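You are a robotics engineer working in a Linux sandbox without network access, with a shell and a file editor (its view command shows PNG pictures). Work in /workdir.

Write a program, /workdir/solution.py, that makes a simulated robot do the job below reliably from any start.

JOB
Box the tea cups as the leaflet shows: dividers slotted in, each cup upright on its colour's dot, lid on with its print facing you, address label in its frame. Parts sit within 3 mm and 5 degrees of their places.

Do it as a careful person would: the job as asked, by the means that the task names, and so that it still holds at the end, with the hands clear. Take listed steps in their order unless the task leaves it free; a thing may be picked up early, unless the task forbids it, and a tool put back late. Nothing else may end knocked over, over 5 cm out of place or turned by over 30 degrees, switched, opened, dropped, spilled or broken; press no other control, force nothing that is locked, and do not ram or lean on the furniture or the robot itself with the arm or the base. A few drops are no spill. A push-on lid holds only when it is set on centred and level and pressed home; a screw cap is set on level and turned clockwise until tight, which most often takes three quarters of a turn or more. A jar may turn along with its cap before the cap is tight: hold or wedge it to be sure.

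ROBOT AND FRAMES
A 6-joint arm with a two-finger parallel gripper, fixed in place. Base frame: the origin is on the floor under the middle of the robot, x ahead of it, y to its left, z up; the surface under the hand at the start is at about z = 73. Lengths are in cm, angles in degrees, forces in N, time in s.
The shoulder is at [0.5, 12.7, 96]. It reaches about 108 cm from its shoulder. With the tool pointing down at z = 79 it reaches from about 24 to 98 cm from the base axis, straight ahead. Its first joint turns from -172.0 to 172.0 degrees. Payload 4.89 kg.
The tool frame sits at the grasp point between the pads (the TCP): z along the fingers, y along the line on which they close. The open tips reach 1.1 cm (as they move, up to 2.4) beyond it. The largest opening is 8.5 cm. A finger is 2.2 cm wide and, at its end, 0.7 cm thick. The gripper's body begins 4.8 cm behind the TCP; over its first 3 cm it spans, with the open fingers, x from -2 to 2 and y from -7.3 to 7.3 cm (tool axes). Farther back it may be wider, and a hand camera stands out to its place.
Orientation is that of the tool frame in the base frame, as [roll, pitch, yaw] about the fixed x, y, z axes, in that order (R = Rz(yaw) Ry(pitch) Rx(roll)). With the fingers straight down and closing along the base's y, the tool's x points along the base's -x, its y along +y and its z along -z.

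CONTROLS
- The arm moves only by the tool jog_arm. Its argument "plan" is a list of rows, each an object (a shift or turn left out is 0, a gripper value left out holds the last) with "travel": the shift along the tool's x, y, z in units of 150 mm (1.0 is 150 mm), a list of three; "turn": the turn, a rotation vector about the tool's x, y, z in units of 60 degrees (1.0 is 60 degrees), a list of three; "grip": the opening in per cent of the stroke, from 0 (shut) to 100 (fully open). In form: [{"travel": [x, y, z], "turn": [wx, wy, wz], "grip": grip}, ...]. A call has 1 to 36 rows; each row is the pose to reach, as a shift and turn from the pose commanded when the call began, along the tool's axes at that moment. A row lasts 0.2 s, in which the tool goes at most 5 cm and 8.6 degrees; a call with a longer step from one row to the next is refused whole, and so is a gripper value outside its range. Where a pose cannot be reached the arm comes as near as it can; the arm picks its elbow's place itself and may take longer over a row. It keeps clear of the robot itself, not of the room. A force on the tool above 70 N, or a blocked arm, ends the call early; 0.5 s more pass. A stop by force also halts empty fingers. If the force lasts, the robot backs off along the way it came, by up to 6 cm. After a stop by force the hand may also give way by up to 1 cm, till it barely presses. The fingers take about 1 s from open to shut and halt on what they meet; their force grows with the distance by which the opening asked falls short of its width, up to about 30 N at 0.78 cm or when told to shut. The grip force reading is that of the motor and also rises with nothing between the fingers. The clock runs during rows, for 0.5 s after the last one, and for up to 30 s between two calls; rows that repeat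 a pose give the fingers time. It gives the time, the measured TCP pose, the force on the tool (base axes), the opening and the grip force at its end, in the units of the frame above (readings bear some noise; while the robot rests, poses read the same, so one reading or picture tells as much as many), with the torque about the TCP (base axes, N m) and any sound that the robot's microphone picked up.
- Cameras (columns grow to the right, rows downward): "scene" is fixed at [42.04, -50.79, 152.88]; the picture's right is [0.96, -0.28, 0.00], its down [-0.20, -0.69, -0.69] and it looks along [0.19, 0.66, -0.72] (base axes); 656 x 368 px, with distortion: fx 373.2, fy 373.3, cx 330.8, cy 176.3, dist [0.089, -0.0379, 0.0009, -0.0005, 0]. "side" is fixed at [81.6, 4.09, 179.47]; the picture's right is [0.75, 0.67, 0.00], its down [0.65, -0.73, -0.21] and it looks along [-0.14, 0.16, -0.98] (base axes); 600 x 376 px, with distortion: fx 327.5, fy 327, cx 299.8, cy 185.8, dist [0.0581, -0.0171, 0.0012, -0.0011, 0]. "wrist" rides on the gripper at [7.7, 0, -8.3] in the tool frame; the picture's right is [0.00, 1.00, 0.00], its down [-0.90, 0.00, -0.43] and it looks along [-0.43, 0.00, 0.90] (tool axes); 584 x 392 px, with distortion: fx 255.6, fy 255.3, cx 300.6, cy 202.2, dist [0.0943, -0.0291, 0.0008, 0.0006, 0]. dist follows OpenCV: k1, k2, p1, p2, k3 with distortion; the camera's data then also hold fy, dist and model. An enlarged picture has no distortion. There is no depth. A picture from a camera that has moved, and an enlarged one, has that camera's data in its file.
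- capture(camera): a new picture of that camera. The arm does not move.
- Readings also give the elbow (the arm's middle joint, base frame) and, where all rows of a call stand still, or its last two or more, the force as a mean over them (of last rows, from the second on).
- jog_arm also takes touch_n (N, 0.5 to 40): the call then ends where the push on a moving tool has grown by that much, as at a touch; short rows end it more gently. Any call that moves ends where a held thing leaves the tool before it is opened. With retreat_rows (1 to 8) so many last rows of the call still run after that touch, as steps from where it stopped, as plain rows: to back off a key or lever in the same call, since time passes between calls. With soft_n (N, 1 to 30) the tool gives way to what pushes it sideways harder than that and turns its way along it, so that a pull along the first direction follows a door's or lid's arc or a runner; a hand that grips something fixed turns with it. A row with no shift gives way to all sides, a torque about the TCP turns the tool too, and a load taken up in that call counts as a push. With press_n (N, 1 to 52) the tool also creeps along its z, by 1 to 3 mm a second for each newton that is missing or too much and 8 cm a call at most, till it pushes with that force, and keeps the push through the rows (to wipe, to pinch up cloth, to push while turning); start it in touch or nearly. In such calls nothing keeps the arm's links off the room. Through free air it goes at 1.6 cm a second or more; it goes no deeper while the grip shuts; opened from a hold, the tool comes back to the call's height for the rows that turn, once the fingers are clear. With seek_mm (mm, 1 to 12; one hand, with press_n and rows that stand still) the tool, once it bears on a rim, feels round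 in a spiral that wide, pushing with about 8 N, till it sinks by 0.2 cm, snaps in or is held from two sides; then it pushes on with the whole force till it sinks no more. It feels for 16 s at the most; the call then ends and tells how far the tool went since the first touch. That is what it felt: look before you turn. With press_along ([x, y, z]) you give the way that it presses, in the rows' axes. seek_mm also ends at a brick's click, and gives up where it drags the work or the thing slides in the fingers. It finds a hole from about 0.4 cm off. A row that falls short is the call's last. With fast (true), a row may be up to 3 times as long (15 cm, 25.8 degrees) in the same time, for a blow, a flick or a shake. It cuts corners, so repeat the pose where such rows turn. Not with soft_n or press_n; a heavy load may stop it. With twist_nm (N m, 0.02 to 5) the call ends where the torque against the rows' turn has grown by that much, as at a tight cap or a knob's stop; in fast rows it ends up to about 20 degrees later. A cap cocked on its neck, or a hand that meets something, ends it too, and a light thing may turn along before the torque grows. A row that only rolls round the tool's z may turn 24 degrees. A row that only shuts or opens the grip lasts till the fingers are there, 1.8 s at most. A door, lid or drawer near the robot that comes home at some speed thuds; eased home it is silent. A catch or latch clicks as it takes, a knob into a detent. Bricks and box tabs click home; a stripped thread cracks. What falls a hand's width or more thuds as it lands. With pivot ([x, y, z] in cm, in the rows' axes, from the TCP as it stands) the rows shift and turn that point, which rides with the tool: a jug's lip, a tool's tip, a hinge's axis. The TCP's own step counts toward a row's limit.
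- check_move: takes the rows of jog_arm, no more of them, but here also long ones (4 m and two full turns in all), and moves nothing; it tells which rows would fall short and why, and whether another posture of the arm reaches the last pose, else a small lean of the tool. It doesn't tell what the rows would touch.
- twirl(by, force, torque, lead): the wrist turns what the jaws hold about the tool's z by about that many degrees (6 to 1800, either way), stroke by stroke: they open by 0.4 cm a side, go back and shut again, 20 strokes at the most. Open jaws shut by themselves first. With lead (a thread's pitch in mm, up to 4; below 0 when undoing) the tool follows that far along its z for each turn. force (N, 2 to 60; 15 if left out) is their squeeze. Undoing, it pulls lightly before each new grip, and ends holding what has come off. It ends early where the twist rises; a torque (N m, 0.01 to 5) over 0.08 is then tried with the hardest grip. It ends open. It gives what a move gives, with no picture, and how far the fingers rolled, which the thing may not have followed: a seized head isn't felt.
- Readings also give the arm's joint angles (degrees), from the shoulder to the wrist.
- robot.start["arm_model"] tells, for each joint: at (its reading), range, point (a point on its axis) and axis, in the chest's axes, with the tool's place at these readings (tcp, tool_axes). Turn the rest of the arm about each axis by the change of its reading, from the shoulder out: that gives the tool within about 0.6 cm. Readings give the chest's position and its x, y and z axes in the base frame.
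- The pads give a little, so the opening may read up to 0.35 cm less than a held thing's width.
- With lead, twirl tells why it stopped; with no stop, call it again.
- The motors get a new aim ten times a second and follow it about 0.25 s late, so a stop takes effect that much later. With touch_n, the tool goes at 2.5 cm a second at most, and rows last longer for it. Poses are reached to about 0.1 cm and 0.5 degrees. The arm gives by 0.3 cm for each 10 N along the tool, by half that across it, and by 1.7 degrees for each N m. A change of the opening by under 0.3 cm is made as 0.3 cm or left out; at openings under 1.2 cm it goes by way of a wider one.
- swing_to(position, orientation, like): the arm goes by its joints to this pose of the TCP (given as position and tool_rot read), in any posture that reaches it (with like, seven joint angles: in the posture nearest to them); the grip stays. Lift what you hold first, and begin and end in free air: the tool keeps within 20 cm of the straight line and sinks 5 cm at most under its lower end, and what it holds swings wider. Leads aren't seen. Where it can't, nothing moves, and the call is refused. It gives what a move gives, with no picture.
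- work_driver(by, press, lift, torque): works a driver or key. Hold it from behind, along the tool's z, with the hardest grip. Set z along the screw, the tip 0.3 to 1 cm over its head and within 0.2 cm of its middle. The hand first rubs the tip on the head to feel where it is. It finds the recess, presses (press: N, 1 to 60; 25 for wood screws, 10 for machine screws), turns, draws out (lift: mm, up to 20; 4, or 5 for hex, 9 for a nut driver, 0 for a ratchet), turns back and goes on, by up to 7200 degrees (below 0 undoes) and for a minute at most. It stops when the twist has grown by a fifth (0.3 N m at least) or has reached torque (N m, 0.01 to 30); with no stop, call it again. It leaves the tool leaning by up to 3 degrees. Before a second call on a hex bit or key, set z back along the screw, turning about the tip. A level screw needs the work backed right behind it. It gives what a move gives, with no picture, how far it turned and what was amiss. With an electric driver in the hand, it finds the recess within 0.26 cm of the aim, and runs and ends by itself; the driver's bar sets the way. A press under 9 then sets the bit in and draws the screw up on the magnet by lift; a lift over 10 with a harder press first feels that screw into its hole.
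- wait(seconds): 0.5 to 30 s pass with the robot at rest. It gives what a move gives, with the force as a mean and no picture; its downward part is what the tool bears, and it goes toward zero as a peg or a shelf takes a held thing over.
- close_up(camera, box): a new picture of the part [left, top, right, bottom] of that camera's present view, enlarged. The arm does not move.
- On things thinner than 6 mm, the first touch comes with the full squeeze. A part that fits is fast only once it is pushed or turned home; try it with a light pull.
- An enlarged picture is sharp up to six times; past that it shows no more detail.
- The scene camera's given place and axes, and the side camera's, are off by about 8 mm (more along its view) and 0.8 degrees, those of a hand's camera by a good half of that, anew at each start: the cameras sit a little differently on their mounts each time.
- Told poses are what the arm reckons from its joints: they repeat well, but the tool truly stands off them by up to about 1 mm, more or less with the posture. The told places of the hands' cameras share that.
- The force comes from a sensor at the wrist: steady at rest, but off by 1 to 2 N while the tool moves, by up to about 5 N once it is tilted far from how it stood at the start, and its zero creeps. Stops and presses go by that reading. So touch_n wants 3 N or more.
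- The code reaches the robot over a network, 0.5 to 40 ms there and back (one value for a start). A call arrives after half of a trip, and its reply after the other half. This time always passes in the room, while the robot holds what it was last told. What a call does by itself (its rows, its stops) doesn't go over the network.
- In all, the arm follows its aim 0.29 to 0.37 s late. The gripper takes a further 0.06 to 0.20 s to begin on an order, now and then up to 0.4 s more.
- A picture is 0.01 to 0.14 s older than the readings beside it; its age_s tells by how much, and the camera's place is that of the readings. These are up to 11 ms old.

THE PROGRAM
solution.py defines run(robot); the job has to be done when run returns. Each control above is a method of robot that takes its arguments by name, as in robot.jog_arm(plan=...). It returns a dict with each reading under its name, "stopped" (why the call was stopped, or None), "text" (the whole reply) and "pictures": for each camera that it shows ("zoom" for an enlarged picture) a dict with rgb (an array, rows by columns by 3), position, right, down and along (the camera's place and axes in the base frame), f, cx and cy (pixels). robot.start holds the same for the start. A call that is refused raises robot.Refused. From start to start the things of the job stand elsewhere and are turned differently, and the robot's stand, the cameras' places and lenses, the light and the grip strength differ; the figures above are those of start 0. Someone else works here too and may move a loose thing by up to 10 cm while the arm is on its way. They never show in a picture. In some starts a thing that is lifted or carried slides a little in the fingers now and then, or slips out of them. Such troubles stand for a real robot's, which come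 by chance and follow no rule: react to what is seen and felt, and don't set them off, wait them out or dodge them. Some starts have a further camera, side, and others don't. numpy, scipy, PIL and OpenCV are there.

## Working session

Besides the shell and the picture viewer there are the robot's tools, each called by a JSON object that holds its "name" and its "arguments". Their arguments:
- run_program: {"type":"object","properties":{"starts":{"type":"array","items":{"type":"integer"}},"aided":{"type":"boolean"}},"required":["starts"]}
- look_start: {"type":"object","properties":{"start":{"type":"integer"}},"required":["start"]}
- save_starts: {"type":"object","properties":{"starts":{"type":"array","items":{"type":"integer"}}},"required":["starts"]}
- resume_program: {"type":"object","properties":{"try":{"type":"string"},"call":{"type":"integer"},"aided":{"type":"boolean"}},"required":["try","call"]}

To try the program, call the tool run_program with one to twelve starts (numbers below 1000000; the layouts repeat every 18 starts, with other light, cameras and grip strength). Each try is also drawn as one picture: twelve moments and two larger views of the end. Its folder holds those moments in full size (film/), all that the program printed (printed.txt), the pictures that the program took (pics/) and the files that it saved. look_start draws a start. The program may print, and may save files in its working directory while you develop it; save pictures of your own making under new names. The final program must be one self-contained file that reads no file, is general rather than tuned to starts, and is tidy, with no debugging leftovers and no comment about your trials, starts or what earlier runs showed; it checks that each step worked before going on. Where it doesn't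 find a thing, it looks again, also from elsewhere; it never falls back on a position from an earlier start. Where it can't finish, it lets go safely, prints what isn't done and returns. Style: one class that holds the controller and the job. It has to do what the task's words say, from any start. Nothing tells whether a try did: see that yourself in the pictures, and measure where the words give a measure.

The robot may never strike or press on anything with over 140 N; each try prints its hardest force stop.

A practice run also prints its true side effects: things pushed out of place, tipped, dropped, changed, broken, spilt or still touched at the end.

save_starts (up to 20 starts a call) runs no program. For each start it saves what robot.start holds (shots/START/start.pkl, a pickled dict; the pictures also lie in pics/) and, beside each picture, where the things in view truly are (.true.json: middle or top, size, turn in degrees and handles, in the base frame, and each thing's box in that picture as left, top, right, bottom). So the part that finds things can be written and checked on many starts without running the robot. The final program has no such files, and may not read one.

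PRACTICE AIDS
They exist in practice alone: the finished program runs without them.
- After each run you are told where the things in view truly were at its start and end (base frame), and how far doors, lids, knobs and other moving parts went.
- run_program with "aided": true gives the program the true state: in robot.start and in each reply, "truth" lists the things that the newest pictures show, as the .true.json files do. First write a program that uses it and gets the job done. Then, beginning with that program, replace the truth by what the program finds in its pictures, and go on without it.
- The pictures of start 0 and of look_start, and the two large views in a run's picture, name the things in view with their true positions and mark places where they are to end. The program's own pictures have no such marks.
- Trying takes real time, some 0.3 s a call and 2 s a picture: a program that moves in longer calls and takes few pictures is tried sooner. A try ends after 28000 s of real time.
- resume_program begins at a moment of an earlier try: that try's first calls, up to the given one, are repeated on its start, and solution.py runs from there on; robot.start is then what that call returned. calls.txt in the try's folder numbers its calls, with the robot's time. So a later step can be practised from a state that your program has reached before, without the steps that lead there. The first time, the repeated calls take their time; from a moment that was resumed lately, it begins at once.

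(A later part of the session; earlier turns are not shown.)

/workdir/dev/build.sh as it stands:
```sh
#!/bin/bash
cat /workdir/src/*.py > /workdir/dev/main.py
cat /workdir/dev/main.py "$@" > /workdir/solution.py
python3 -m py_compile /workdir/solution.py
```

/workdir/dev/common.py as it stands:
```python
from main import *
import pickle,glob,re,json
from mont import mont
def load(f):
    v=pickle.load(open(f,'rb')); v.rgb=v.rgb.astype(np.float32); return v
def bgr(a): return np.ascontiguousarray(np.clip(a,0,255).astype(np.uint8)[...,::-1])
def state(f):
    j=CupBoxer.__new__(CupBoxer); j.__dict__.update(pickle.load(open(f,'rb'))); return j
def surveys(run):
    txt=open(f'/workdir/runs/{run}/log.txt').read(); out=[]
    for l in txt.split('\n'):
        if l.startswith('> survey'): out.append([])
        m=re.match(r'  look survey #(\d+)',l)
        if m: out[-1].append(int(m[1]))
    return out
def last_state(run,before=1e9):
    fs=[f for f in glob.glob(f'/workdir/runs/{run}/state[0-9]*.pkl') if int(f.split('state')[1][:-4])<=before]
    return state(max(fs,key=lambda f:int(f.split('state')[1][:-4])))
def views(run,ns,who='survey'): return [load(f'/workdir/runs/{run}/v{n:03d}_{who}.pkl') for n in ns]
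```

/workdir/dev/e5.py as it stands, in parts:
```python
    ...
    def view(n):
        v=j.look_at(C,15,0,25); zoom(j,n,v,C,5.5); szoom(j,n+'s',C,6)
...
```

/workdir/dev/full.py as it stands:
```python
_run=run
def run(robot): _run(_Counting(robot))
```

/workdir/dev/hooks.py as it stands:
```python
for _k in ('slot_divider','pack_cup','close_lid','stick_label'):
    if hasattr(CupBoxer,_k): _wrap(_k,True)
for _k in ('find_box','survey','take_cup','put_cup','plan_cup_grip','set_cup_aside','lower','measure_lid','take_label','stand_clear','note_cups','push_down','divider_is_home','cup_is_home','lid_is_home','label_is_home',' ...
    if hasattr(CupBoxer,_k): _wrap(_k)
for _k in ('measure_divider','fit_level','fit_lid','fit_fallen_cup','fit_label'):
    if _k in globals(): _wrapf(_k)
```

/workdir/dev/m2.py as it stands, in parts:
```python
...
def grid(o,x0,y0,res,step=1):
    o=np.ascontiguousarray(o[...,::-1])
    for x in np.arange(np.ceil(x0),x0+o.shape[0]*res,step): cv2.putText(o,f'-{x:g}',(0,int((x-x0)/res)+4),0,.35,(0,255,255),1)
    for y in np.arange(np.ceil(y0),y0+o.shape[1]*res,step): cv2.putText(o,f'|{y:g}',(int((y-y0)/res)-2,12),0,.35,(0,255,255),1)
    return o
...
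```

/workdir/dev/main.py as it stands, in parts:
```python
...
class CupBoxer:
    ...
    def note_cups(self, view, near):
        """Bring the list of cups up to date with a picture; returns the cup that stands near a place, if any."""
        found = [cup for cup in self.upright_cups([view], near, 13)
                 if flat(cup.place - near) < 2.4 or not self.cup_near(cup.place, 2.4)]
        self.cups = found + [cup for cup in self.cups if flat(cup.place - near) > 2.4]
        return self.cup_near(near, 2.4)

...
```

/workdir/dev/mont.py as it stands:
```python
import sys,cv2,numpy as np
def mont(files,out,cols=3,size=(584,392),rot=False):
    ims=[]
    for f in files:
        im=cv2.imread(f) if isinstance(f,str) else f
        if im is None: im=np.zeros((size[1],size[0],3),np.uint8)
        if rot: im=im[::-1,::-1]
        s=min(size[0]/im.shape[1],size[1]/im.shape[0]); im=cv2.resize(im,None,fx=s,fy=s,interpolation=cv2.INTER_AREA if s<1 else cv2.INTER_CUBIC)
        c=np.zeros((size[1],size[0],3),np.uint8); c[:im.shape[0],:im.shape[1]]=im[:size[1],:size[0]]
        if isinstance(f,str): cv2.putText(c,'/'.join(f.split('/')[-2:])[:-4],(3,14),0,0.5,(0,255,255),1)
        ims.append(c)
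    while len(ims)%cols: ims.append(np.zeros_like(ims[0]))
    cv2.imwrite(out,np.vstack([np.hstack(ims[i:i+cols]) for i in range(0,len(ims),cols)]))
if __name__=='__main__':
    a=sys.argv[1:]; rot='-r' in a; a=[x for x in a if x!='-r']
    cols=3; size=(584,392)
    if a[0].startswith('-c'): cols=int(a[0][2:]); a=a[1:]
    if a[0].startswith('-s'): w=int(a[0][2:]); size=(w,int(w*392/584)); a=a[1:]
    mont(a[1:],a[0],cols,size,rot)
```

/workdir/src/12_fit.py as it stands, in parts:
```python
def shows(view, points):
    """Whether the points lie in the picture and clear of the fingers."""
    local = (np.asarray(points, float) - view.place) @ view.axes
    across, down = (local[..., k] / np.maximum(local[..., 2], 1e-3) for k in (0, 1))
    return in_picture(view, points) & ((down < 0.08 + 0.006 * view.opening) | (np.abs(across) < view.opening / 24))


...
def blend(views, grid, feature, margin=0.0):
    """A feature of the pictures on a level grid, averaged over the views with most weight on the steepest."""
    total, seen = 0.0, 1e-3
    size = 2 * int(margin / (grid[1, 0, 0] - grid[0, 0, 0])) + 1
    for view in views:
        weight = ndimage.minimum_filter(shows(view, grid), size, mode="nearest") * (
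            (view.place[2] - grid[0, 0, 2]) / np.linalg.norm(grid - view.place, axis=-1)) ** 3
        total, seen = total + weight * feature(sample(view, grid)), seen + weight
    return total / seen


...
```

View /workdir/v/m.png

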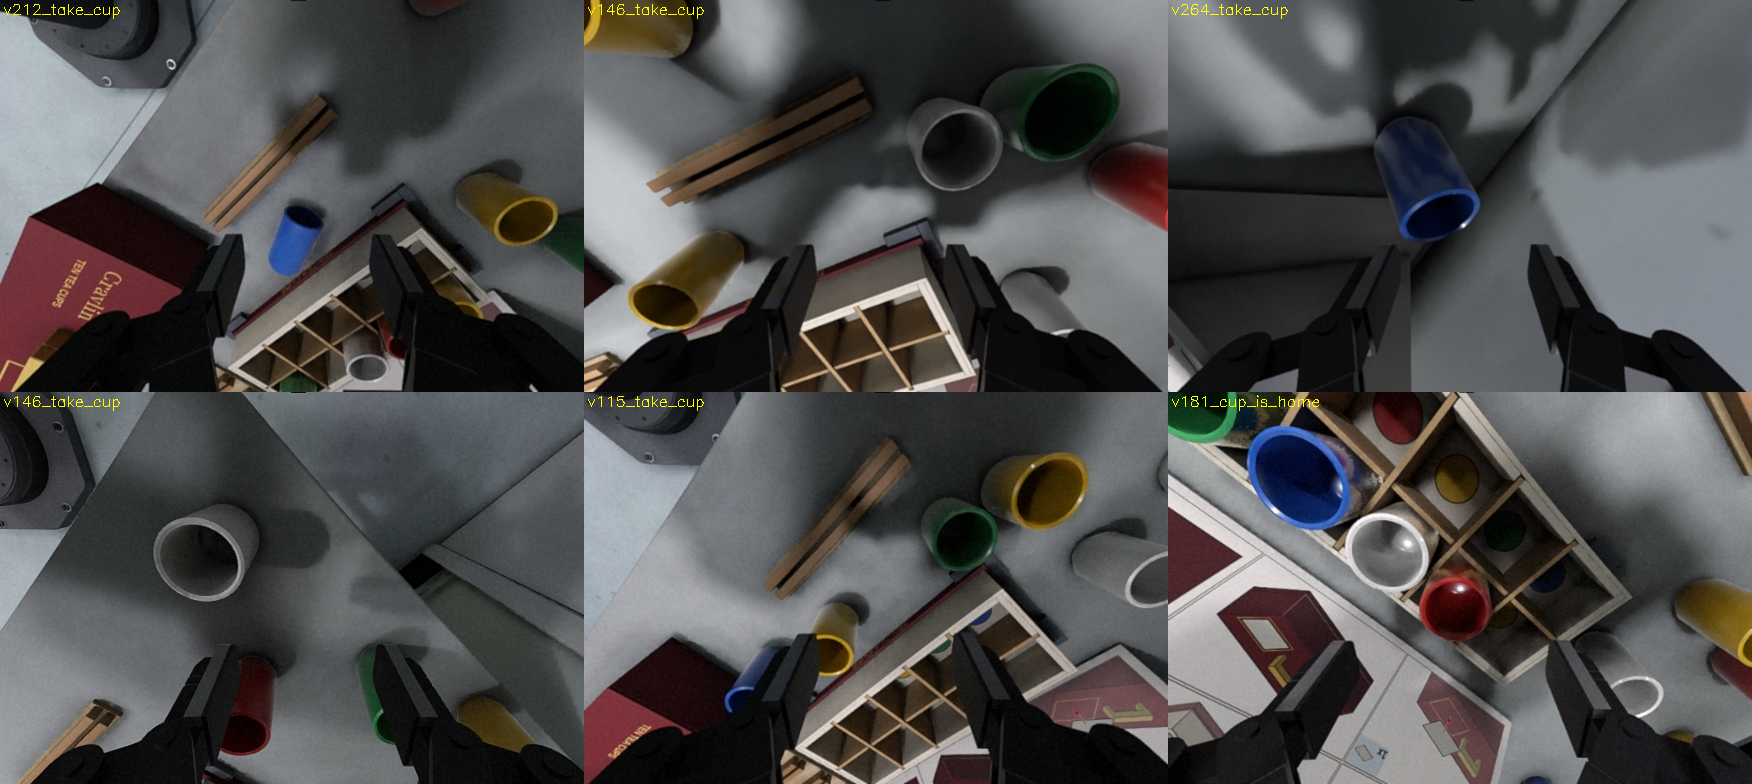

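```bash
cd /workdir && python3 - <<'E'
p='src/12_fit.py'; s=open(p).read()
old='''        weight = ndimage.minimum_filter(shows(view, grid), size, mode="nearest") * (
            (view.place[2] - grid[0, 0, 2]) / np.linalg.norm(grid - view.place, axis=-1)) ** 3
'''
new='''        clear = ndimage.uniform_filter(np.float32(shows(view, grid)), size, mode="nearest") > 0.9
        weight = clear * ((view.place[2] - grid[0, 0, 2]) / np.linalg.norm(grid - view.place, axis=-1)) ** 3
'''
assert old in s
s=s.replace(old,new); open(p,'w').write(s)
E
dev/build.sh; cd dev; cat > t3.py <<'E'
from common import *
from multiprocessing import Pool
def one(d):
    txt=open(d+'/log.txt').read(); j=last_state(d.split('/')[-1]); out=[]
    for m in re.finditer(r'look (take_cup|cup_is_home) #(\d+)\n> note_cups view (\[.*?\]) #\d+\n(.*)',txt):
        v=load(d+'/v%03d_%s.pkl'%(int(m[2]),m[1])); near=np.array(eval(m[3])); j.cups=[]
        c=j.note_cups(v,near); old=m[4].startswith('< note_cups')
        if bool(c)!=old or (c and (c.share<0.5 or c.score<0.65)): print(d[-7:],m[1],m[2],old,c and (c.place.round(2),c.colour,round(c.share,2),round(c.score,2)))
        if c: out.append((c.share,c.score))
    return out
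r=np.concatenate([o for o in Pool(8).map(one,sorted(glob.glob('/workdir/runs/033_*'))+sorted(glob.glob('/workdir/runs/022_*'))) if o]); print(len(r),np.percentile(r,[0,1,5,50],axis=0).round(2))
E
nproc; time python3 t3.py
```

```text
2
start22 take_cup 348 True (array([84.36, 49.04, 79.16]), 'white', np.float64(0.48), np.float64(0.87))
_start0 take_cup 304 True (array([88.91, 45.94, 79.15]), 'white', np.float64(0.48), np.float64(0.86))
start23 take_cup 264 False (array([90.84, 52.4 , 79.15]), 'blue', np.float64(0.81), np.float64(0.83))
start23 take_cup 288 False (array([90.85, 52.45, 79.15]), 'blue', np.float64(0.81), np.float64(0.83))
start23 take_cup 326 False (array([90.85, 52.44, 79.15]), 'blue', np.float64(0.81), np.float64(0.83))
start23 take_cup 350 False (array([90.85, 52.44, 79.15]), 'blue', np.float64(0.81), np.float64(0.83))
start23 take_cup 388 False (array([90.85, 52.42, 79.15]), 'blue', np.float64(0.81), np.float64(0.83))
580 [[0.48 0.67]
 [0.54 0.7 ]
 [0.58 0.74]
 [0.88 0.86]]
real	0m25.830s
user	0m44.587s
sys	0m5.025s
```

```bash
cd /workdir && awk '/#16[4-9] |#1[78][0-9] |#19[0-9] |#2[01][0-9] /{f=1} f' runs/033_start21/log.txt | sed -n 1,110p | grep -v "^   <" | cut -c1-200 | head -75
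```

```text
    #164 t 353.3 3  [79.92, 11.99, 80.76] [179.9, -0.1, 135.1] F [1.22, -0.59, -0.27] M [0.06, 0.15, 0.01] o 4.76 0.1 
    #165 t 354.8 4  [79.88, 11.99, 85.25] [179.9, -0.1, 135.1] F [0.7, -1.4, -1.2] M [0.19, 0.09, -0.03] o 4.76 0.0 
> cup_is_home 2 #165
    #166 t 356.7 3  [79.88, 11.99, 85.25] [179.9, -0.1, 135.1] F [0.52, -1.41, -1.16] M [0.21, 0.07, -0.02] o 8.53 0.1 
  look cup_is_home #167
> note_cups view [79.94, 12.06, 80.49] #167
< note_cups {place=[79.9, 12.01, 80.49] axis=[0.0, 0.0, 1.0] colour=white share=0.83 score=0.73}
< cup_is_home True
> pack_cup 3 #167
> take_cup {place=[55.0, 32.85, 79.19] axis=[0.0, 0.0, 1.0] colour=red share=0.85 score=0.87} #167
> plan_cup_grip {place=[55.0, 32.85, 79.19] axis=[0.0, 0.0, 1.0] colour=red share=0.85 score=0.87} #167
< plan_cup_grip R[-180.0, 0.0, -135.0]
    #168 t 360.7 14  [55.04, 32.99, 88.37] [-179.8, 0.1, -135.1] F [0.0, -0.9, 0.3] M [0.12, -0.01, -0.01] o 6.04 0.0 
  look take_cup #169
> note_cups view [55.0, 32.85, 79.19] #169
< note_cups {place=[55.0, 32.84, 79.19] axis=[0.0, 0.0, 1.0] colour=red share=0.88 score=0.88}
    #170 t 362.1 3  [55.03, 32.94, 83.94] [-179.8, 0.1, -135.2] F [0.2, -1.0, -1.0] M [0.12, 0.03, 0.01] o 6.04 0.1 
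  look take_cup #171
> note_cups view [55.0, 32.84, 79.19] #171
< note_cups {place=[55.04, 32.9, 79.19] axis=[0.0, 0.0, 1.0] colour=red share=0.54 score=0.85}
    #172 t 363.3 2  [55.02, 32.95, 82.95] [-179.8, 0.1, -135.2] F [0.7, -1.2, -0.8] M [0.15, 0.09, -0.01] o 6.04 0.1 
> lower [55.04, 32.9, 79.51] #172
    #173 t 365.4 7 {'touch_n': 5} [55.12, 32.99, 79.44] [-179.8, 0.1, -135.2] F [0.8, -0.7, 0.3] M [0.09, 0.1, 0.0] o 6.04 0.0 
< lower -0.07
    #174 t 367.1 3  [55.12, 32.98, 79.44] [-179.8, 0.1, -135.2] F [0.8, -0.59, 0.17] M [0.1, 0.12, 0.0] o 4.12 23.2 
< take_cup {place=[55.04, 32.9, 79.19] axis=[0.0, 0.0, 1.0] colour=red}
> put_cup {place=[55.04, 32.9, 79.19] axis=[0.0, 0.0, 1.0] colour=red} [79.94, 16.96, 80.49] R[0.0, 0.0, 0.0] #174
    #175 t 375.0 36  [76.63, 19.09, 88.58] [-179.8, 0.0, -135.2] F [-0.1, -0.7, -1.6] M [0.08, -0.01, -0.01] o 4.12 24.0 
    #176 t 376.7 5  [79.93, 16.93, 88.58] [-179.8, 0.1, -135.2] F [0.2, -0.5, -1.1] M [0.06, 0.0, -0.01] o 4.12 23.0 
> lower [79.94, 16.96, 80.51] #176
    #177 t 381.1 17 {'touch_n': 4} [79.94, 16.94, 80.64] [-179.8, 0.1, -135.2] F [-0.3, -1.3, 0.3] M [0.17, -0.01, 0.02] o 4.12 24.0 stopped in row 17: the force on the tool changed by as much as was 
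< lower 0.13
    #178 t 382.8 3  [79.94, 16.94, 80.64] [-179.8, 0.1, -135.2] F [0.19, -1.24, 0.15] M [0.15, 0.02, 0.02] o 4.92 0.0 
    #179 t 384.3 4  [79.96, 17.01, 85.14] [-179.8, 0.1, -135.2] F [0.2, -0.7, -0.4] M [0.09, 0.04, -0.01] o 4.92 0.1 
> cup_is_home 3 #179
    #180 t 386.2 3  [79.96, 17.01, 85.14] [-179.8, 0.1, -135.2] F [0.46, -0.86, -0.2] M [0.06, 0.07, -0.01] o 8.53 0.0 
  look cup_is_home #181
> note_cups view [79.94, 16.96, 80.49] #181
< note_cups {place=[79.75, 16.78, 80.49] axis=[0.0, 0.0, 1.0] colour=red share=0.71 score=0.75}
< cup_is_home False
> survey #181
    #182 t 390.3 16  [63.95, -18.04, 106.27] [-179.9, -8.1, -180.0] F [-0.1, -0.2, -0.5] M [0.01, 0.0, -0.01] o 8.53 0.1 
  look survey #183
    #184 t 392.4 7  [63.81, 2.05, 106.27] [-179.9, -8.1, -179.9] F [0.5, -0.9, -0.6] M [0.09, 0.08, -0.04] o 8.53 0.1 
  look survey #185
    #186 t 394.6 7  [63.8, 22.09, 106.21] [-179.8, -8.2, -179.9] F [0.2, -0.7, -0.6] M [0.09, 0.03, -0.03] o 8.53 0.0 
  look survey #187
    #188 t 396.7 7  [63.71, 42.06, 106.26] [-179.8, -8.2, -179.9] F [-0.1, -0.6, 0.4] M [0.08, -0.04, -0.04] o 8.53 0.1 
  look survey #189
    #190 t 398.7 6  [80.66, 40.82, 105.8] [179.8, 1.7, -179.9] F [0.7, 0.1, -1.3] M [-0.03, 0.08, 0.0] o 8.53 0.1 
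  look survey #191
    #192 t 400.8 7  [85.35, 22.1, 106.12] [179.8, -2.9, -179.8] F [0.1, -0.3, 0.2] M [0.03, 0.01, -0.02] o 8.53 0.1 
  look survey #193
    #194 t 402.9 7  [86.0, 2.01, 106.18] [179.8, -8.0, -179.8] F [-0.4, -0.5, -1.1] M [0.05, -0.03, -0.02] o 8.53 0.1 
  look survey #195
    #196 t 405.1 7  [84.11, -17.15, 106.18] [179.8, -8.0, -179.8] F [0.4, -0.5, -0.5] M [0.04, 0.08, -0.03] o 8.53 0.1 
  look survey #197
> pack_cup 4 #197
> take_cup {place=[67.69, 32.88, 79.19] axis=[0.0, 0.0, 1.0] colour=yellow share=0.93 score=0.89} #197
> plan_cup_grip {place=[67.69, 32.88, 79.19] axis=[0.0, 0.0, 1.0] colour=yellow share=0.93 score=0.89} #197
< plan_cup_grip R[180.0, 0.0, 135.0]
    #198 t 420.5 18  [67.7, 32.91, 88.49] [-179.9, 0.0, 135.1] F [-0.1, -1.1, -0.8] M [0.15, -0.03, -0.01] o 6.04 0.1 
  look take_cup #199
> note_cups view [67.69, 32.88, 79.19] #199
< note_cups {place=[67.7, 32.79, 79.19] axis=[0.0, 0.0, 1.0] colour=yellow share=0.92 score=0.85}
    #200 t 421.9 3  [67.71, 32.79, 84.0] [-179.9, -0.1, 135.1] F [0.3, -0.7, 0.1] M [0.09, 0.05, 0.0] o 6.04 0.1 
  look take_cup #201
> note_cups view [67.7, 32.79, 79.19] #201
< note_cups {place=[67.7, 32.85, 79.19] axis=[0.0, 0.0, 1.0] colour=yellow share=0.81 score=0.89}
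    #202 t 423.1 2  [67.71, 32.89, 82.98] [-179.9, -0.1, 135.1] F [0.1, 0.1, 0.6] M [-0.02, 0.02, 0.01] o 6.04 0.0 
> lower [67.7, 32.85, 79.51] #202
    #203 t 425.2 7 {'touch_n': 5} [67.74, 32.87, 79.46] [-179.9, -0.1, 135.1] F [0.2, -0.1, -0.4] M [0.0, 0.02, 0.0] o 6.04 0.1 
< lower -0.05
    #204 t 426.9 3  [67.74, 32.87, 79.48] [-179.9, -0.1, 135.1] F [0.25, -0.38, -0.08] M [0.04, 0.05, 0.01] o 4.08 23.1 
< take_cup {place=[67.7, 32.85, 79.19] axis=[0.0, 0.0, 1.0] colour=yellow}
```

```bash
cd /workdir && dev/build.sh dev/log.py dev/full.py && df -h /workdir | tail -1
```

```text
/dev/vda        252G  5.6G   76G   7% /
```

{"name": "run_program", "arguments": {"starts": [30,31,32,33,34,35,36,37,38,39,40,41]}}

```text
start 30: the program ran to its end; ended at 760 s after 375 calls; force stops 0; side effects: none; picture: runs/037_start30/film.png
truly, at the start (base frame, cm): long divider middle [70.0, 28.0, 75.5], turned -90.0 degrees; short divider middle [82.5, -2.0, 75.5], turned -90.0 degrees; short divider middle [87.0, -2.0, 75.5], turned -90.0 degrees; short divider middle [91.5, -2.0, 75.5], turned -90.0 degrees; short divider middle [96.0, -2.0, 75.5], turned -90.0 degrees; blue tea cup middle [76.9, 20.2, 76.1], turned -165.0 degrees; green tea cup middle [76.2, 51.7, 76.1], turned 70.0 degrees; yellow tea cup middle [63.0, 55.9, 76.1], turned 158.0 degrees; red tea cup middle [62.8, 43.3, 76.1], turned -25.0 degrees; white tea cup middle [65.5, 33.1, 76.1], turned 45.0 degrees; yellow tea cup middle [89.7, 42.5, 76.1], turned 167.0 degrees; red tea cup middle [70.5, 58.5, 76.1], turned 92.0 degrees; white tea cup middle [78.1, 59.5, 76.1], turned 177.0 degrees; blue tea cup middle [90.5, 57.2, 76.1], turned 50.0 degrees; green tea cup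 middle [69.8, 52.3, 76.1], turned 7.0 degrees; gift box lid middle [72.1, 0.2, 77.8], turned -94.0 degrees
truly, at the end (base frame, cm): long divider middle [87.5, 22.0, 76.2], turned -90.0 degrees; short divider middle [87.5, 24.4, 76.2], turned 0.0 degrees; short divider middle [87.5, 19.5, 76.2], turned 0.0 degrees; short divider middle [87.5, 14.7, 76.2], turned 0.0 degrees; short divider middle [87.5, 29.3, 76.2], turned 0.0 degrees; blue tea cup middle [89.9, 17.1, 77.3], turned 171.0 degrees; green tea cup middle [85.0, 27.0, 77.3], turned 70.0 degrees; yellow tea cup middle [89.9, 31.7, 77.3], turned 158.0 degrees; red tea cup middle [89.9, 26.9, 77.3], turned -24.0 degrees; white tea cup middle [89.8, 22.0, 77.3], turned 45.0 degrees; yellow tea cup middle [84.9, 22.0, 77.3], turned 167.0 degrees; red tea cup middle [85.0, 17.2, 77.3], turned 93.0 degrees; white tea cup middle [84.9, 12.1, 77.3], turned 177.0 degrees; blue tea cup middle [84.9, 31.8, 77.3], turned 50.0 degrees; green tea cup middle [89.8, 12.1, 77.3], turned 11.0 degrees; gift box lid middle [87.6, 22.1, 79.0], turned -90.0 degrees
Done: the cups are boxed, the lid is on and the label is in its frame.

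start 31: the program ran to its end; ended at 753 s after 368 calls; force stops 0; side effects: none; picture: runs/037_start31/film.png
truly, at the start (base frame, cm): long divider middle [60.0, 33.0, 75.5], turned -90.0 degrees; short divider middle [72.5, 3.0, 75.5], turned -90.0 degrees; short divider middle [77.0, 3.0, 75.5], turned -90.0 degrees; short divider middle [81.5, 3.0, 75.5], turned -90.0 degrees; short divider middle [86.0, 3.0, 75.5], turned -90.0 degrees; blue tea cup middle [53.0, 35.6, 76.1], turned 82.0 degrees; green tea cup middle [62.9, 53.8, 76.1], turned 4.0 degrees; yellow tea cup middle [63.3, 65.1, 76.1], turned -143.0 degrees; red tea cup middle [66.7, 23.3, 76.1], turned -90.0 degrees; white tea cup middle [90.3, 57.6, 76.1], turned 87.0 degrees; yellow tea cup middle [66.4, 34.2, 76.1], turned 175.0 degrees; red tea cup middle [72.8, 54.0, 76.1], turned 115.0 degrees; white tea cup middle [64.5, 45.8, 76.1], turned 158.0 degrees; blue tea cup middle [83.5, 51.4, 76.1], turned -178.0 degrees; green tea cup middle [55.6, 50.4, 76.1], turned 129.0 degrees; gift box lid middle [62.0, 0.9, 77.8], turned -82.0 degrees
truly, at the end (base frame, cm): long divider middle [77.5, 27.0, 76.2], turned -90.0 degrees; short divider middle [77.5, 34.4, 76.2], turned 180.0 degrees; short divider middle [77.5, 29.5, 76.2], turned 180.0 degrees; short divider middle [77.5, 19.7, 76.2], turned -180.0 degrees; short divider middle [77.5, 24.6, 76.2], turned -180.0 degrees; blue tea cup middle [80.0, 22.2, 77.3], turned 82.0 degrees; green tea cup middle [75.0, 31.9, 77.3], turned 4.0 degrees; yellow tea cup middle [75.1, 27.0, 77.3], turned -143.0 degrees; red tea cup middle [79.9, 31.9, 77.3], turned -110.0 degrees; white tea cup middle [75.1,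 17.2, 77.3], turned 146.0 degrees; yellow tea cup middle [80.0, 36.8, 77.3], turned 170.0 degrees; red tea cup middle [75.0, 22.1, 77.3], turned 115.0 degrees; white tea cup middle [79.9, 26.9, 77.3], turned 158.0 degrees; blue tea cup middle [75.0, 36.9, 77.3], turned -178.0 degrees; green tea cup middle [79.9, 17.2, 77.3], turned 129.0 degrees; gift box lid middle [77.5, 27.0, 79.0], turned -90.0 degrees
!! take_cup #178 a yellow cup is not where it was seen
!! not home cup_is_home #182
Done: the cups are boxed, the lid is on and the label is in its frame.

start 32: the program ran to its end; ended at 751 s after 350 calls; force stops 0; side effects: none; picture: runs/037_start32/film.png
truly, at the start (base frame, cm): long divider middle [65.0, 28.0, 75.5], turned -90.0 degrees; short divider middle [77.5, -2.0, 75.5], turned -90.0 degrees; short divider middle [82.0, -2.0, 75.5], turned -90.0 degrees; short divider middle [86.5, -2.0, 75.5], turned -90.0 degrees; short divider middle [91.0, -2.0, 75.5], turned -90.0 degrees; blue tea cup middle [82.8, 59.7, 76.1], turned 71.0 degrees; green tea cup middle [92.9, 51.8, 76.1], turned 72.0 degrees; yellow tea cup middle [60.2, 58.3, 76.1], turned 29.0 degrees; red tea cup middle [69.8, 42.7, 76.1], turned -111.0 degrees; white tea cup middle [59.7, 48.8, 76.1], turned 95.0 degrees; yellow tea cup middle [85.9, 43.7, 76.1], turned -96.0 degrees; red tea cup middle [57.4, 33.3, 76.1], turned -64.0 degrees; white tea cup middle [69.7, 53.1, 76.1], turned 10.0 degrees; blue tea cup middle [81.5, 50.3, 76.1], turned 78.0 degrees; green tea cup middle [77.2, 39.4, 76.1], turned 17.0 degrees; gift box lid middle [63.2, -5.1, 77.8], turned -88.0 degrees
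truly, at the end (base frame, cm): long divider middle [82.5, 22.0, 76.2], turned -90.0 degrees; short divider middle [82.6, 29.3, 76.2], turned 0.0 degrees; short divider middle [82.6, 24.5, 76.2], turned 0.0 degrees; short divider middle [82.5, 14.6, 76.2], turned 0.0 degrees; short divider middle [82.5, 19.5, 76.2], turned 0.0 degrees; blue tea cup middle [79.9, 31.8, 77.3], turned 71.0 degrees; green tea cup middle [80.0, 27.0, 77.3], turned 72.0 degrees; yellow tea cup middle [84.9, 31.9, 77.3], turned 29.0 degrees; red tea cup middle [80.1, 17.1, 77.3], turned -111.0 degrees; white tea cup middle [85.0, 22.1, 77.3], turned 96.0 degrees; yellow tea cup middle [80.1, 22.0, 77.3], turned -96.0 degrees; red tea cup middle [85.0, 27.0, 77.3], turned -64.0 degrees; white tea cup middle [80.1, 12.3, 77.3], turned 10.0 degrees; blue tea cup middle [85.0, 17.2, 77.3], turned 78.0 degrees; green tea cup middle [85.0, 12.3, 77.3], turned 43.0 degrees; gift box lid middle [82.6, 22.1, 79.0], turned -90.0 degrees
Done: the cups are boxed, the lid is on and the label is in its frame.

start 33: the program ran to its end; ended at 785 s after 361 calls; force stops 0; side effects: none; picture: runs/037_start33/film.png
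truly, at the start (base frame, cm): long divider middle [65.0, 23.0, 75.5], turned -90.0 degrees; short divider middle [77.5, -7.0, 75.5], turned -90.0 degrees; short divider middle [82.0, -7.0, 75.5], turned -90.0 degrees; short divider middle [86.5, -7.0, 75.5], turned -90.0 degrees; short divider middle [91.0, -7.0, 75.5], turned -90.0 degrees; blue tea cup middle [70.2, 29.6, 76.1], turned -113.0 degrees; green tea cup middle [71.9, 14.8, 76.1], turned 52.0 degrees; yellow tea cup middle [101.7, 45.3, 76.1], turned -54.0 degrees; red tea cup middle [63.3, 53.0, 76.1], turned 28.0 degrees; white tea cup middle [77.7, 36.7, 76.1], turned 147.0 degrees; yellow tea cup middle [94.8, 48.5, 76.1], turned 105.0 degrees; red tea cup middle [88.2, 44.0, 76.1], turned 175.0 degrees; white tea cup middle [59.3, 36.0, 76.1], turned 154.0 degrees; blue tea cup middle [76.9, 46.0, 76.1], turned -98.0 degrees; green tea cup middle [57.6, 29.0, 76.1], turned 110.0 degrees; gift box lid middle [65.2, -6.9, 77.8], turned -95.0 degrees
truly, at the end (base frame, cm): long divider middle [82.5, 17.0, 76.2], turned -90.0 degrees; short divider middle [82.6, 24.3, 76.2], turned 0.0 degrees; short divider middle [82.6, 9.6, 76.2], turned 0.0 degrees; short divider middle [82.5, 19.5, 76.2], turned 0.0 degrees; short divider middle [82.5, 14.5, 76.2], turned 0.0 degrees; blue tea cup middle [84.9, 12.1, 77.3], turned -114.0 degrees; green tea cup middle [80.0, 22.0, 77.3], turned 27.0 degrees; yellow tea cup middle [80.0, 17.1, 77.3], turned -56.0 degrees; red tea cup middle [85.0, 22.0, 77.3], turned 28.0 degrees; white tea cup middle [80.0, 7.3, 77.3], turned 146.0 degrees; yellow tea cup middle [85.0, 26.9, 77.3], turned 106.0 degrees; red tea cup middle [80.0, 12.2, 77.3], turned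 145.0 degrees; white tea cup middle [85.0, 17.1, 77.3], turned 155.0 degrees; blue tea cup middle [80.0, 26.9, 77.3], turned -98.0 degrees; green tea cup middle [84.9, 7.1, 77.3], turned 110.0 degrees; gift box lid middle [82.6, 17.1, 79.0], turned -90.0 degrees
Done: the cups are boxed, the lid is on and the label is in its frame.

start 34: the program ran to its end; ended at 780 s after 374 calls; force stops 0; side effects: none; picture: runs/037_start34/film.png
truly, at the start (base frame, cm): long divider middle [55.0, 18.0, 75.5], turned -90.0 degrees; short divider middle [67.5, -12.0, 75.5], turned -90.0 degrees; short divider middle [72.0, -12.0, 75.5], turned -90.0 degrees; short divider middle [76.5, -12.0, 75.5], turned -90.0 degrees; short divider middle [81.0, -12.0, 75.5], turned -90.0 degrees; blue tea cup middle [64.7, 34.7, 76.1], turned -91.0 degrees; green tea cup middle [59.9, 5.3, 76.1], turned -115.0 degrees; yellow tea cup middle [49.7, 21.6, 76.1], turned -68.0 degrees; red tea cup middle [52.1, 44.9, 76.1], turned -6.0 degrees; white tea cup middle [75.4, 33.3, 76.1], turned 39.0 degrees; yellow tea cup middle [62.5, 12.4, 76.1], turned -80.0 degrees; red tea cup middle [59.9, 44.2, 76.1], turned 36.0 degrees; white tea cup middle [68.4, 47.1, 76.1], turned -57.0 degrees; blue tea cup middle [86.0, 43.2, 76.1], turned 22.0 degrees; green tea cup middle [54.5, 34.9, 76.1], turned -70.0 degrees; gift box lid middle [54.0, -16.0, 77.8], turned -96.0 degrees
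truly, at the end (base frame, cm): long divider middle [72.4, 12.0, 76.2], turned -90.0 degrees; short divider middle [73.2, 6.1, 77.7], turned 0.0 degrees; short divider middle [72.4, 9.5, 76.2], turned 0.0 degrees; short divider middle [72.4, 19.3, 76.2], turned 0.0 degrees; short divider middle [72.4, 14.5, 76.2], turned 0.0 degrees; blue tea cup middle [65.0, 34.9, 76.1], turned -81.0 degrees; green tea cup middle [75.0, 2.1, 77.3], turned -114.0 degrees; yellow tea cup middle [74.9, 21.8, 77.3], turned -67.0 degrees; red tea cup middle [75.0, 16.9, 77.3], turned -6.0 degrees; white tea cup middle [74.9, 12.0, 77.3], turned 39.0 degrees; yellow tea cup middle [62.5, 12.4, 76.1], turned -80.0 degrees; red tea cup middle [59.9, 44.2, 76.1], turned 36.0 degrees; white tea cup middle [68.4, 47.1, 76.1], turned -57.0 degrees; blue tea cup middle [86.0, 43.2, 76.1], turned 22.0 degrees; green tea cup middle [54.5, 34.9, 76.1], turned -70.0 degrees; gift box lid middle [54.0, -16.0, 77.8], turned -96.0 degrees
!! slot_divider #59 a divider slipped out of the fingers
!! put_cup #140 a blue cup did not go down
!! not home cup_is_home #152
!! put_cup #219 a blue cup did not go down
!! not home cup_is_home #231
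!! put_cup #271 a blue cup did not go down
!! not home cup_is_home #283
!! put_cup #309 a blue cup did not go down
!! not home cup_is_home #321
!! put_cup #361 a blue cup did not go down
!! not home cup_is_home #373
Stopped: a blue cup did not go down. Not done: cup 2 (blue), cup 6 (white), cup 7 (red), cup 8 (yellow), cup 9 (green), cup 10 (blue), the lid, the label.

start 35: the program ran to its end; ended at 729 s after 349 calls; force stops 0; side effects: none; picture: runs/037_start35/film.png
truly, at the start (base frame, cm): long divider middle [65.0, 18.0, 75.5], turned -90.0 degrees; short divider middle [77.5, -12.0, 75.5], turned -90.0 degrees; short divider middle [82.0, -12.0, 75.5], turned -90.0 degrees; short divider middle [86.5, -12.0, 75.5], turned -90.0 degrees; short divider middle [91.0, -12.0, 75.5], turned -90.0 degrees; blue tea cup middle [65.8, 40.7, 76.1], turned 31.0 degrees; green tea cup middle [63.3, 51.4, 76.1], turned 47.0 degrees; yellow tea cup middle [73.1, 46.3, 76.1], turned -59.0 degrees; red tea cup middle [59.4, 30.9, 76.1], turned -175.0 degrees; white tea cup middle [59.8, 9.3, 76.1], turned -35.0 degrees; yellow tea cup middle [71.8, 16.4, 76.1], turned 156.0 degrees; red tea cup middle [80.3, 33.9, 76.1], turned -4.0 degrees; white tea cup middle [71.8, 33.5, 76.1], turned 132.0 degrees; blue tea cup middle [85.0, 42.2, 76.1], turned -60.0 degrees; green tea cup middle [91.7, 31.4, 76.1], turned -25.0 degrees; gift box lid middle [63.8, -11.8, 77.8], turned -96.0 degrees
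truly, at the end (base frame, cm): long divider middle [82.5, 12.0, 76.2], turned -90.0 degrees; short divider middle [82.5, 19.4, 76.2], turned 0.0 degrees; short divider middle [82.6, 14.5, 76.2], turned 0.0 degrees; short divider middle [82.5, 9.5, 76.2], turned 0.0 degrees; short divider middle [82.5, 4.6, 76.2], turned 0.0 degrees; blue tea cup middle [85.0, 7.0, 77.3], turned 31.0 degrees; green tea cup middle [84.9, 2.2, 77.3], turned 46.0 degrees; yellow tea cup middle [80.1, 12.0, 77.3], turned -59.0 degrees; red tea cup middle [85.0, 16.8, 77.3], turned -175.0 degrees; white tea cup middle [84.9, 12.1, 77.3], turned -35.0 degrees; yellow tea cup middle [85.0, 21.9, 77.3], turned 131.0 degrees; red tea cup middle [80.1, 7.2, 77.3], turned -5.0 degrees; white tea cup middle [80.0, 2.3, 77.3], turned 132.0 degrees; blue tea cup middle [80.1, 21.8, 77.3], turned -60.0 degrees; green tea cup middle [80.1, 16.9, 77.3], turned -25.0 degrees; gift box lid middle [82.6, 12.1, 79.0], turned -90.0 degrees
!! take_cup #120 a green cup is not where it was seen
!! not home cup_is_home #124
Done: the cups are boxed, the lid is on and the label is in its frame.

start 36: the program ran to its end; ended at 362 s after 210 calls; force stops 0; side effects: none; picture: runs/037_start36/film.png
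truly, at the start (base frame, cm): long divider middle [55.0, 18.0, 75.5], turned -90.0 degrees; short divider middle [67.5, -12.0, 75.5], turned -90.0 degrees; short divider middle [72.0, -12.0, 75.5], turned -90.0 degrees; short divider middle [76.5, -12.0, 75.5], turned -90.0 degrees; short divider middle [81.0, -12.0, 75.5], turned -90.0 degrees; blue tea cup middle [61.6, 8.8, 76.1], turned 17.0 degrees; green tea cup middle [62.6, 32.5, 76.1], turned -168.0 degrees; yellow tea cup middle [60.2, 24.6, 76.1], turned 45.0 degrees; red tea cup middle [54.4, 36.4, 76.1], turned -79.0 degrees; white tea cup middle [67.7, 50.1, 76.1], turned 64.0 degrees; yellow tea cup middle [71.0, 30.6, 76.1], turned 104.0 degrees; red tea cup middle [48.1, 27.6, 76.1], turned -131.0 degrees; white tea cup middle [88.9, 45.8, 76.1], turned -142.0 degrees; blue tea cup middle [59.2, 45.9, 76.1], turned 154.0 degrees; green tea cup middle [80.8, 34.0, 76.1], turned -167.0 degrees; gift box lid middle [55.2, -13.0, 77.8], turned -84.0 degrees
truly, at the end (base frame, cm): long divider middle [74.5, 11.2, 76.4], turned -90.0 degrees; short divider middle [67.5, -12.0, 75.5], turned -90.0 degrees; short divider middle [72.0, -12.0, 75.5], turned -90.0 degrees; short divider middle [76.5, -12.0, 75.5], turned -90.0 degrees; short divider middle [81.0, -12.0, 75.5], turned -90.0 degrees; blue tea cup middle [61.6, 8.8, 76.1], turned 17.0 degrees; green tea cup middle [62.6, 32.5, 76.1], turned -168.0 degrees; yellow tea cup middle [60.2, 24.6, 76.1], turned 45.0 degrees; red tea cup middle [54.4, 36.4, 76.1], turned -79.0 degrees; white tea cup middle [67.7, 50.1, 76.1], turned 64.0 degrees; yellow tea cup middle [71.0, 30.6, 76.1], turned 104.0 degrees; red tea cup middle [48.1, 27.6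, 76.1], turned -131.0 degrees; white tea cup middle [88.9, 45.8, 76.1], turned -142.0 degrees; blue tea cup middle [59.2, 45.9, 76.1], turned 154.0 degrees; green tea cup middle [80.8, 34.0, 76.1], turned -167.0 degrees; gift box lid middle [55.2, -13.0, 77.8], turned -84.0 degrees
!! not home divider_is_home #101
!! slot_divider #119 a divider is not where it was seen
!! not home divider_is_home #122
!! slot_divider #152 no divider was found
!! not home divider_is_home #155
!! slot_divider #173 a divider is not where it was seen
!! not home divider_is_home #176
!! slot_divider #206 no divider was found
!! not home divider_is_home #209
Stopped: no divider was found. Not done: the long divider, short divider 1, short divider 2, short divider 3, short divider 4, cup 1 (green), cup 2 (blue), cup 3 (white), cup 4 (red), cup 5 (yellow), cup 6 (white), cup 7 (red), cup 8 (yellow), cup 9 (green), cup 10 (blue), the lid, the label.

start 37: the program ran to its end; ended at 1057 s after 521 calls; force stops 0; side effects: none; picture: runs/037_start37/film.png
truly, at the start (base frame, cm): long divider middle [65.0, 33.0, 75.5], turned -90.0 degrees; short divider middle [77.5, 3.0, 75.5], turned -90.0 degrees; short divider middle [82.0, 3.0, 75.5], turned -90.0 degrees; short divider middle [86.5, 3.0, 75.5], turned -90.0 degrees; short divider middle [91.0, 3.0, 75.5], turned -90.0 degrees; blue tea cup middle [59.8, 47.8, 76.1], turned 136.0 degrees; green tea cup middle [70.4, 43.4, 76.1], turned -87.0 degrees; yellow tea cup middle [81.2, 53.4, 76.1], turned -91.0 degrees; red tea cup middle [60.2, 26.0, 76.1], turned 37.0 degrees; white tea cup middle [71.4, 31.1, 76.1], turned 123.0 degrees; yellow tea cup middle [86.9, 60.9, 76.1], turned -111.0 degrees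; red tea cup middle [74.5, 50.6, 76.1], turned -94.0 degrees; white tea cup middle [59.7, 59.3, 76.1], turned -3.0 degrees; blue tea cup middle [87.4, 50.6, 76.1], turned 92.0 degrees; green tea cup middle [79.7, 60.1, 76.1], turned -164.0 degrees; gift box lid middle [65.4, 1.2, 77.8], turned -87.0 degrees
truly, at the end (base frame, cm): long divider middle [82.5, 27.0, 76.2], turned -90.0 degrees; short divider middle [82.5, 34.4, 76.2], turned -180.0 degrees; short divider middle [82.5, 19.7, 76.2], turned 180.0 degrees; short divider middle [82.5, 24.6, 76.2], turned -180.0 degrees; short divider middle [82.4, 29.5, 76.2], turned 180.0 degrees; blue tea cup middle [85.0, 22.2, 77.3], turned 136.0 degrees; green tea cup middle [84.9, 17.2, 77.3], turned -87.0 degrees; yellow tea cup middle [84.8, 36.9, 77.3], turned -91.0 degrees; red tea cup middle [84.9, 32.0, 77.3], turned 36.0 degrees; white tea cup middle [84.9, 27.0, 77.3], turned 103.0 degrees; yellow tea cup middle [80.0, 27.1, 77.3], turned -112.0 degrees; red tea cup middle [80.0, 22.1, 77.3], turned -94.0 degrees; white tea cup middle [80.1, 17.3, 77.3], turned -4.0 degrees; blue tea cup middle [80.0, 36.9, 77.3], turned -18.0 degrees; green tea cup middle [80.0, 31.9, 77.3], turned -78.0 degrees; gift box lid middle [82.6, 27.1, 79.0], turned -90.0 degrees
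!! put_cup #286 a green cup slipped out of the fingers
!! not home cup_is_home #290
!! put_cup #315 a blue cup slipped out of the fingers
!! not home cup_is_home #319
!! put_cup #405 a blue cup slipped out of the fingers
!! not home cup_is_home #409
Done: the cups are boxed, the lid is on and the label is in its frame.

start 38: the program ran to its end; ended at 1005 s after 496 calls; force stops 0; side effects: none; picture: runs/037_start38/film.png
truly, at the start (base frame, cm): long divider middle [55.0, -22.0, 75.5], turned -90.0 degrees; short divider middle [67.5, -52.0, 75.5], turned -90.0 degrees; short divider middle [72.0, -52.0, 75.5], turned -90.0 degrees; short divider middle [76.5, -52.0, 75.5], turned -90.0 degrees; short divider middle [81.0, -52.0, 75.5], turned -90.0 degrees; blue tea cup middle [50.1, -8.4, 76.1], turned -44.0 degrees; green tea cup middle [50.2, -18.2, 76.1], turned -105.0 degrees; yellow tea cup middle [53.7, 6.2, 76.1], turned 135.0 degrees; red tea cup middle [62.6, -23.2, 76.1], turned -176.0 degrees; white tea cup middle [77.3, 0.5, 76.1], turned -9.0 degrees; yellow tea cup middle [80.1, -9.7, 76.1], turned -166.0 degrees; red tea cup middle [66.3, 6.7, 76.1], turned 167.0 degrees; white tea cup middle [90.2, 1.2, 76.1], turned -26.0 degrees; blue tea cup middle [73.0, -6.6, 76.1], turned -89.0 degrees; green tea cup middle [61.2, -30.7, 76.1], turned -73.0 degrees; gift box lid middle [57.1, -56.4, 77.8], turned -97.0 degrees
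truly, at the end (base frame, cm): long divider middle [72.4, -27.9, 76.2], turned -90.0 degrees; short divider middle [72.5, -30.4, 76.2], turned 0.0 degrees; short divider middle [72.4, -25.4, 76.2], turned 0.0 degrees; short divider middle [72.4, -35.3, 76.2], turned 0.0 degrees; short divider middle [72.4, -20.6, 76.2], turned 0.0 degrees; blue tea cup middle [74.9, -32.9, 77.3], turned -57.0 degrees; green tea cup middle [74.9, -37.8, 77.3], turned -111.0 degrees; yellow tea cup middle [75.0, -18.1, 77.3], turned 135.0 degrees; red tea cup middle [70.0, -32.9, 77.3], turned 154.0 degrees; white tea cup middle [70.0, -37.8, 77.3], turned 36.0 degrees; yellow tea cup middle [70.0, -28.1, 77.3], turned -156.0 degrees; red tea cup middle [74.9, -23.1, 77.3], turned 167.0 degrees; white tea cup middle [74.9, -28.0, 77.3], turned -26.0 degrees; blue tea cup middle [70.1, -18.2, 77.3], turned -87.0 degrees; green tea cup middle [70.0, -23.1, 77.3], turned -85.0 degrees; gift box lid middle [72.6, -27.9, 79.0], turned -90.0 degrees
!! take_cup #138 a green cup is not where it was seen
!! not home cup_is_home #142
!! put_cup #181 a white cup slipped out of the fingers
!! not home cup_is_home #185
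!! set_cup_aside #269 there is no room to set a white cup down
!! not home cup_is_home #280
!! put_cup #361 a white cup slipped out of the fingers
!! not home cup_is_home #365
Done: the cups are boxed, the lid is on and the label is in its frame.

start 39: the program ran to its end; ended at 695 s after 324 calls; force stops 0; side effects: none; picture: runs/037_start39/film.png
truly, at the start (base frame, cm): long divider middle [60.0, 18.0, 75.5], turned -90.0 degrees; short divider middle [72.5, -12.0, 75.5], turned -90.0 degrees; short divider middle [77.0, -12.0, 75.5], turned -90.0 degrees; short divider middle [81.5, -12.0, 75.5], turned -90.0 degrees; short divider middle [86.0, -12.0, 75.5], turned -90.0 degrees; blue tea cup middle [94.0, 44.0, 76.1], turned -80.0 degrees; green tea cup middle [65.4, 25.7, 76.1], turned 25.0 degrees; yellow tea cup middle [77.5, 48.0, 76.1], turned -178.0 degrees; red tea cup middle [68.2, 40.3, 76.1], turned 116.0 degrees; white tea cup middle [76.5, 31.2, 76.1], turned 130.0 degrees; yellow tea cup middle [67.7, 32.8, 76.1], turned -14.0 degrees; red tea cup middle [55.0, 32.8, 76.1], turned -106.0 degrees; white tea cup middle [60.7, 47.3, 76.1], turned -159.0 degrees; blue tea cup middle [66.9, 18.0, 76.1], turned 75.0 degrees; green tea cup middle [57.6, 39.5, 76.1], turned -15.0 degrees; gift box lid middle [61.6, -16.3, 77.8], turned -90.0 degrees
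truly, at the end (base frame, cm): long divider middle [77.5, 12.0, 76.2], turned -90.0 degrees; short divider middle [77.4, 9.5, 76.2], turned 0.0 degrees; short divider middle [77.5, 19.4, 76.2], turned 0.0 degrees; short divider middle [77.4, 4.6, 76.2], turned 0.0 degrees; short divider middle [77.5, 14.4, 76.2], turned 0.0 degrees; blue tea cup middle [75.1, 21.8, 77.3], turned -80.0 degrees; green tea cup middle [79.9, 2.2, 77.3], turned 25.0 degrees; yellow tea cup middle [75.0, 12.0, 77.3], turned -178.0 degrees; red tea cup middle [75.0, 7.1, 77.3], turned 116.0 degrees; white tea cup middle [75.0, 2.2, 77.3], turned 131.0 degrees; yellow tea cup middle [79.9, 21.7, 77.3], turned -14.0 degrees; red tea cup middle [79.9, 16.9, 77.3], turned -105.0 degrees; white tea cup middle [79.9, 12.0, 77.3], turned -159.0 degrees; blue tea cup middle [79.9, 7.1, 77.3], turned 50.0 degrees; green tea cup middle [75.0, 16.8, 77.3], turned -14.0 degrees; gift box lid middle [77.5, 12.0, 79.0], turned -90.0 degrees
Done: the cups are boxed, the lid is on and the label is in its frame.

start 40: the program ran to its end; ended at 800 s after 414 calls; force stops 0; side effects: none; picture: runs/037_start40/film.png
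truly, at the start (base frame, cm): long divider middle [65.0, 23.0, 75.5], turned -90.0 degrees; short divider middle [77.5, -7.0, 75.5], turned -90.0 degrees; short divider middle [82.0, -7.0, 75.5], turned -90.0 degrees; short divider middle [86.5, -7.0, 75.5], turned -90.0 degrees; short divider middle [91.0, -7.0, 75.5], turned -90.0 degrees; blue tea cup middle [56.6, 40.1, 76.1], turned -115.0 degrees; green tea cup middle [56.5, 31.5, 76.1], turned -55.0 degrees; yellow tea cup middle [66.0, 53.4, 76.1], turned -13.0 degrees; red tea cup middle [58.9, 20.1, 76.1], turned -171.0 degrees; white tea cup middle [84.4, 49.0, 76.1], turned 82.0 degrees; yellow tea cup middle [96.8, 39.9, 76.1], turned 89.0 degrees; red tea cup middle [70.6, 44.5, 76.1], turned 44.0 degrees; white tea cup middle [71.3, 25.1, 76.1], turned -164.0 degrees; blue tea cup middle [77.7, 37.6, 76.1], turned 83.0 degrees; green tea cup middle [63.9, 47.3, 76.1], turned -87.0 degrees; gift box lid middle [65.8, -12.0, 77.8], turned 104.0 degrees
truly, at the end (base frame, cm): long divider middle [82.5, 17.0, 76.2], turned -90.0 degrees; short divider middle [82.6, 14.6, 76.2], turned 0.0 degrees; short divider middle [82.5, 24.4, 76.2], turned 0.0 degrees; short divider middle [82.5, 9.7, 76.2], turned 0.0 degrees; short divider middle [82.5, 19.5, 76.2], turned 0.0 degrees; blue tea cup middle [84.9, 12.2, 77.3], turned -115.0 degrees; green tea cup middle [85.0, 7.2, 77.3], turned -55.0 degrees; yellow tea cup middle [85.0, 26.9, 77.3], turned -13.0 degrees; red tea cup middle [84.9, 22.0, 77.3], turned -171.0 degrees; white tea cup middle [80.0, 7.2, 77.3], turned 87.0 degrees; yellow tea cup middle [80.1, 17.0, 77.3], turned 89.0 degrees; red tea cup middle [80.0, 12.2, 77.3], turned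 44.0 degrees; white tea cup middle [84.9, 17.1, 77.3], turned 178.0 degrees; blue tea cup middle [80.1, 26.8, 77.3], turned 83.0 degrees; green tea cup middle [80.1, 21.9, 77.3], turned -87.0 degrees; gift box lid middle [82.7, 17.1, 79.0], turned -90.0 degrees
Done: the cups are boxed, the lid is on and the label is in its frame.

start 41: the program ran to its end; ended at 778 s after 369 calls; force stops 0; side effects: none; picture: runs/037_start41/film.png
truly, at the start (base frame, cm): long divider middle [50.0, 33.0, 75.5], turned -90.0 degrees; short divider middle [62.5, 3.0, 75.5], turned -90.0 degrees; short divider middle [67.0, 3.0, 75.5], turned -90.0 degrees; short divider middle [71.5, 3.0, 75.5], turned -90.0 degrees; short divider middle [76.0, 3.0, 75.5], turned -90.0 degrees; blue tea cup middle [44.8, 23.6, 76.1], turned 101.0 degrees; green tea cup middle [44.7, 45.2, 76.1], turned -65.0 degrees; yellow tea cup middle [41.8, 32.2, 76.1], turned 103.0 degrees; red tea cup middle [62.5, 55.1, 76.1], turned -151.0 degrees; white tea cup middle [71.0, 46.6, 76.1], turned 59.0 degrees; yellow tea cup middle [55.9, 24.5, 76.1], turned -129.0 degrees; red tea cup middle [59.5, 64.0, 76.1], turned -18.0 degrees; white tea cup middle [56.5, 39.0, 76.1], turned -47.0 degrees; blue tea cup middle [90.7, 52.6, 76.1], turned -51.0 degrees; green tea cup middle [54.7, 49.3, 76.1], turned -17.0 degrees; gift box lid middle [48.9, 0.7, 77.8], turned -91.0 degrees
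truly, at the end (base frame, cm): long divider middle [67.5, 27.0, 76.2], turned -90.0 degrees; short divider middle [67.5, 19.7, 76.2], turned -180.0 degrees; short divider middle [67.5, 29.5, 76.2], turned -180.0 degrees; short divider middle [67.5, 24.5, 76.2], turned -180.0 degrees; short divider middle [67.5, 34.3, 76.2], turned 180.0 degrees; blue tea cup middle [69.9, 22.1, 77.3], turned 100.0 degrees; green tea cup middle [70.0, 17.2, 77.3], turned -65.0 degrees; yellow tea cup middle [69.9, 36.8, 77.3], turned 103.0 degrees; red tea cup middle [69.9, 31.9, 77.3], turned -152.0 degrees; white tea cup middle [65.1, 17.2, 77.3], turned 60.0 degrees; yellow tea cup middle [65.0, 27.1, 77.3], turned -134.0 degrees; red tea cup middle [65.0, 22.1, 77.3], turned -14.0 degrees; white tea cup middle [69.9, 27.0, 77.3], turned -66.0 degrees; blue tea cup middle [65.0, 36.8, 77.3], turned -54.0 degrees; green tea cup middle [64.9, 31.9, 77.3], turned -17.0 degrees; gift box lid middle [67.5, 27.0, 79.0], turned -90.0 degrees
!! slot_divider #43 a divider slipped out of the fingers
!! not home divider_is_home #46
Done: the cups are boxed, the lid is on and the label is in its frame.
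```

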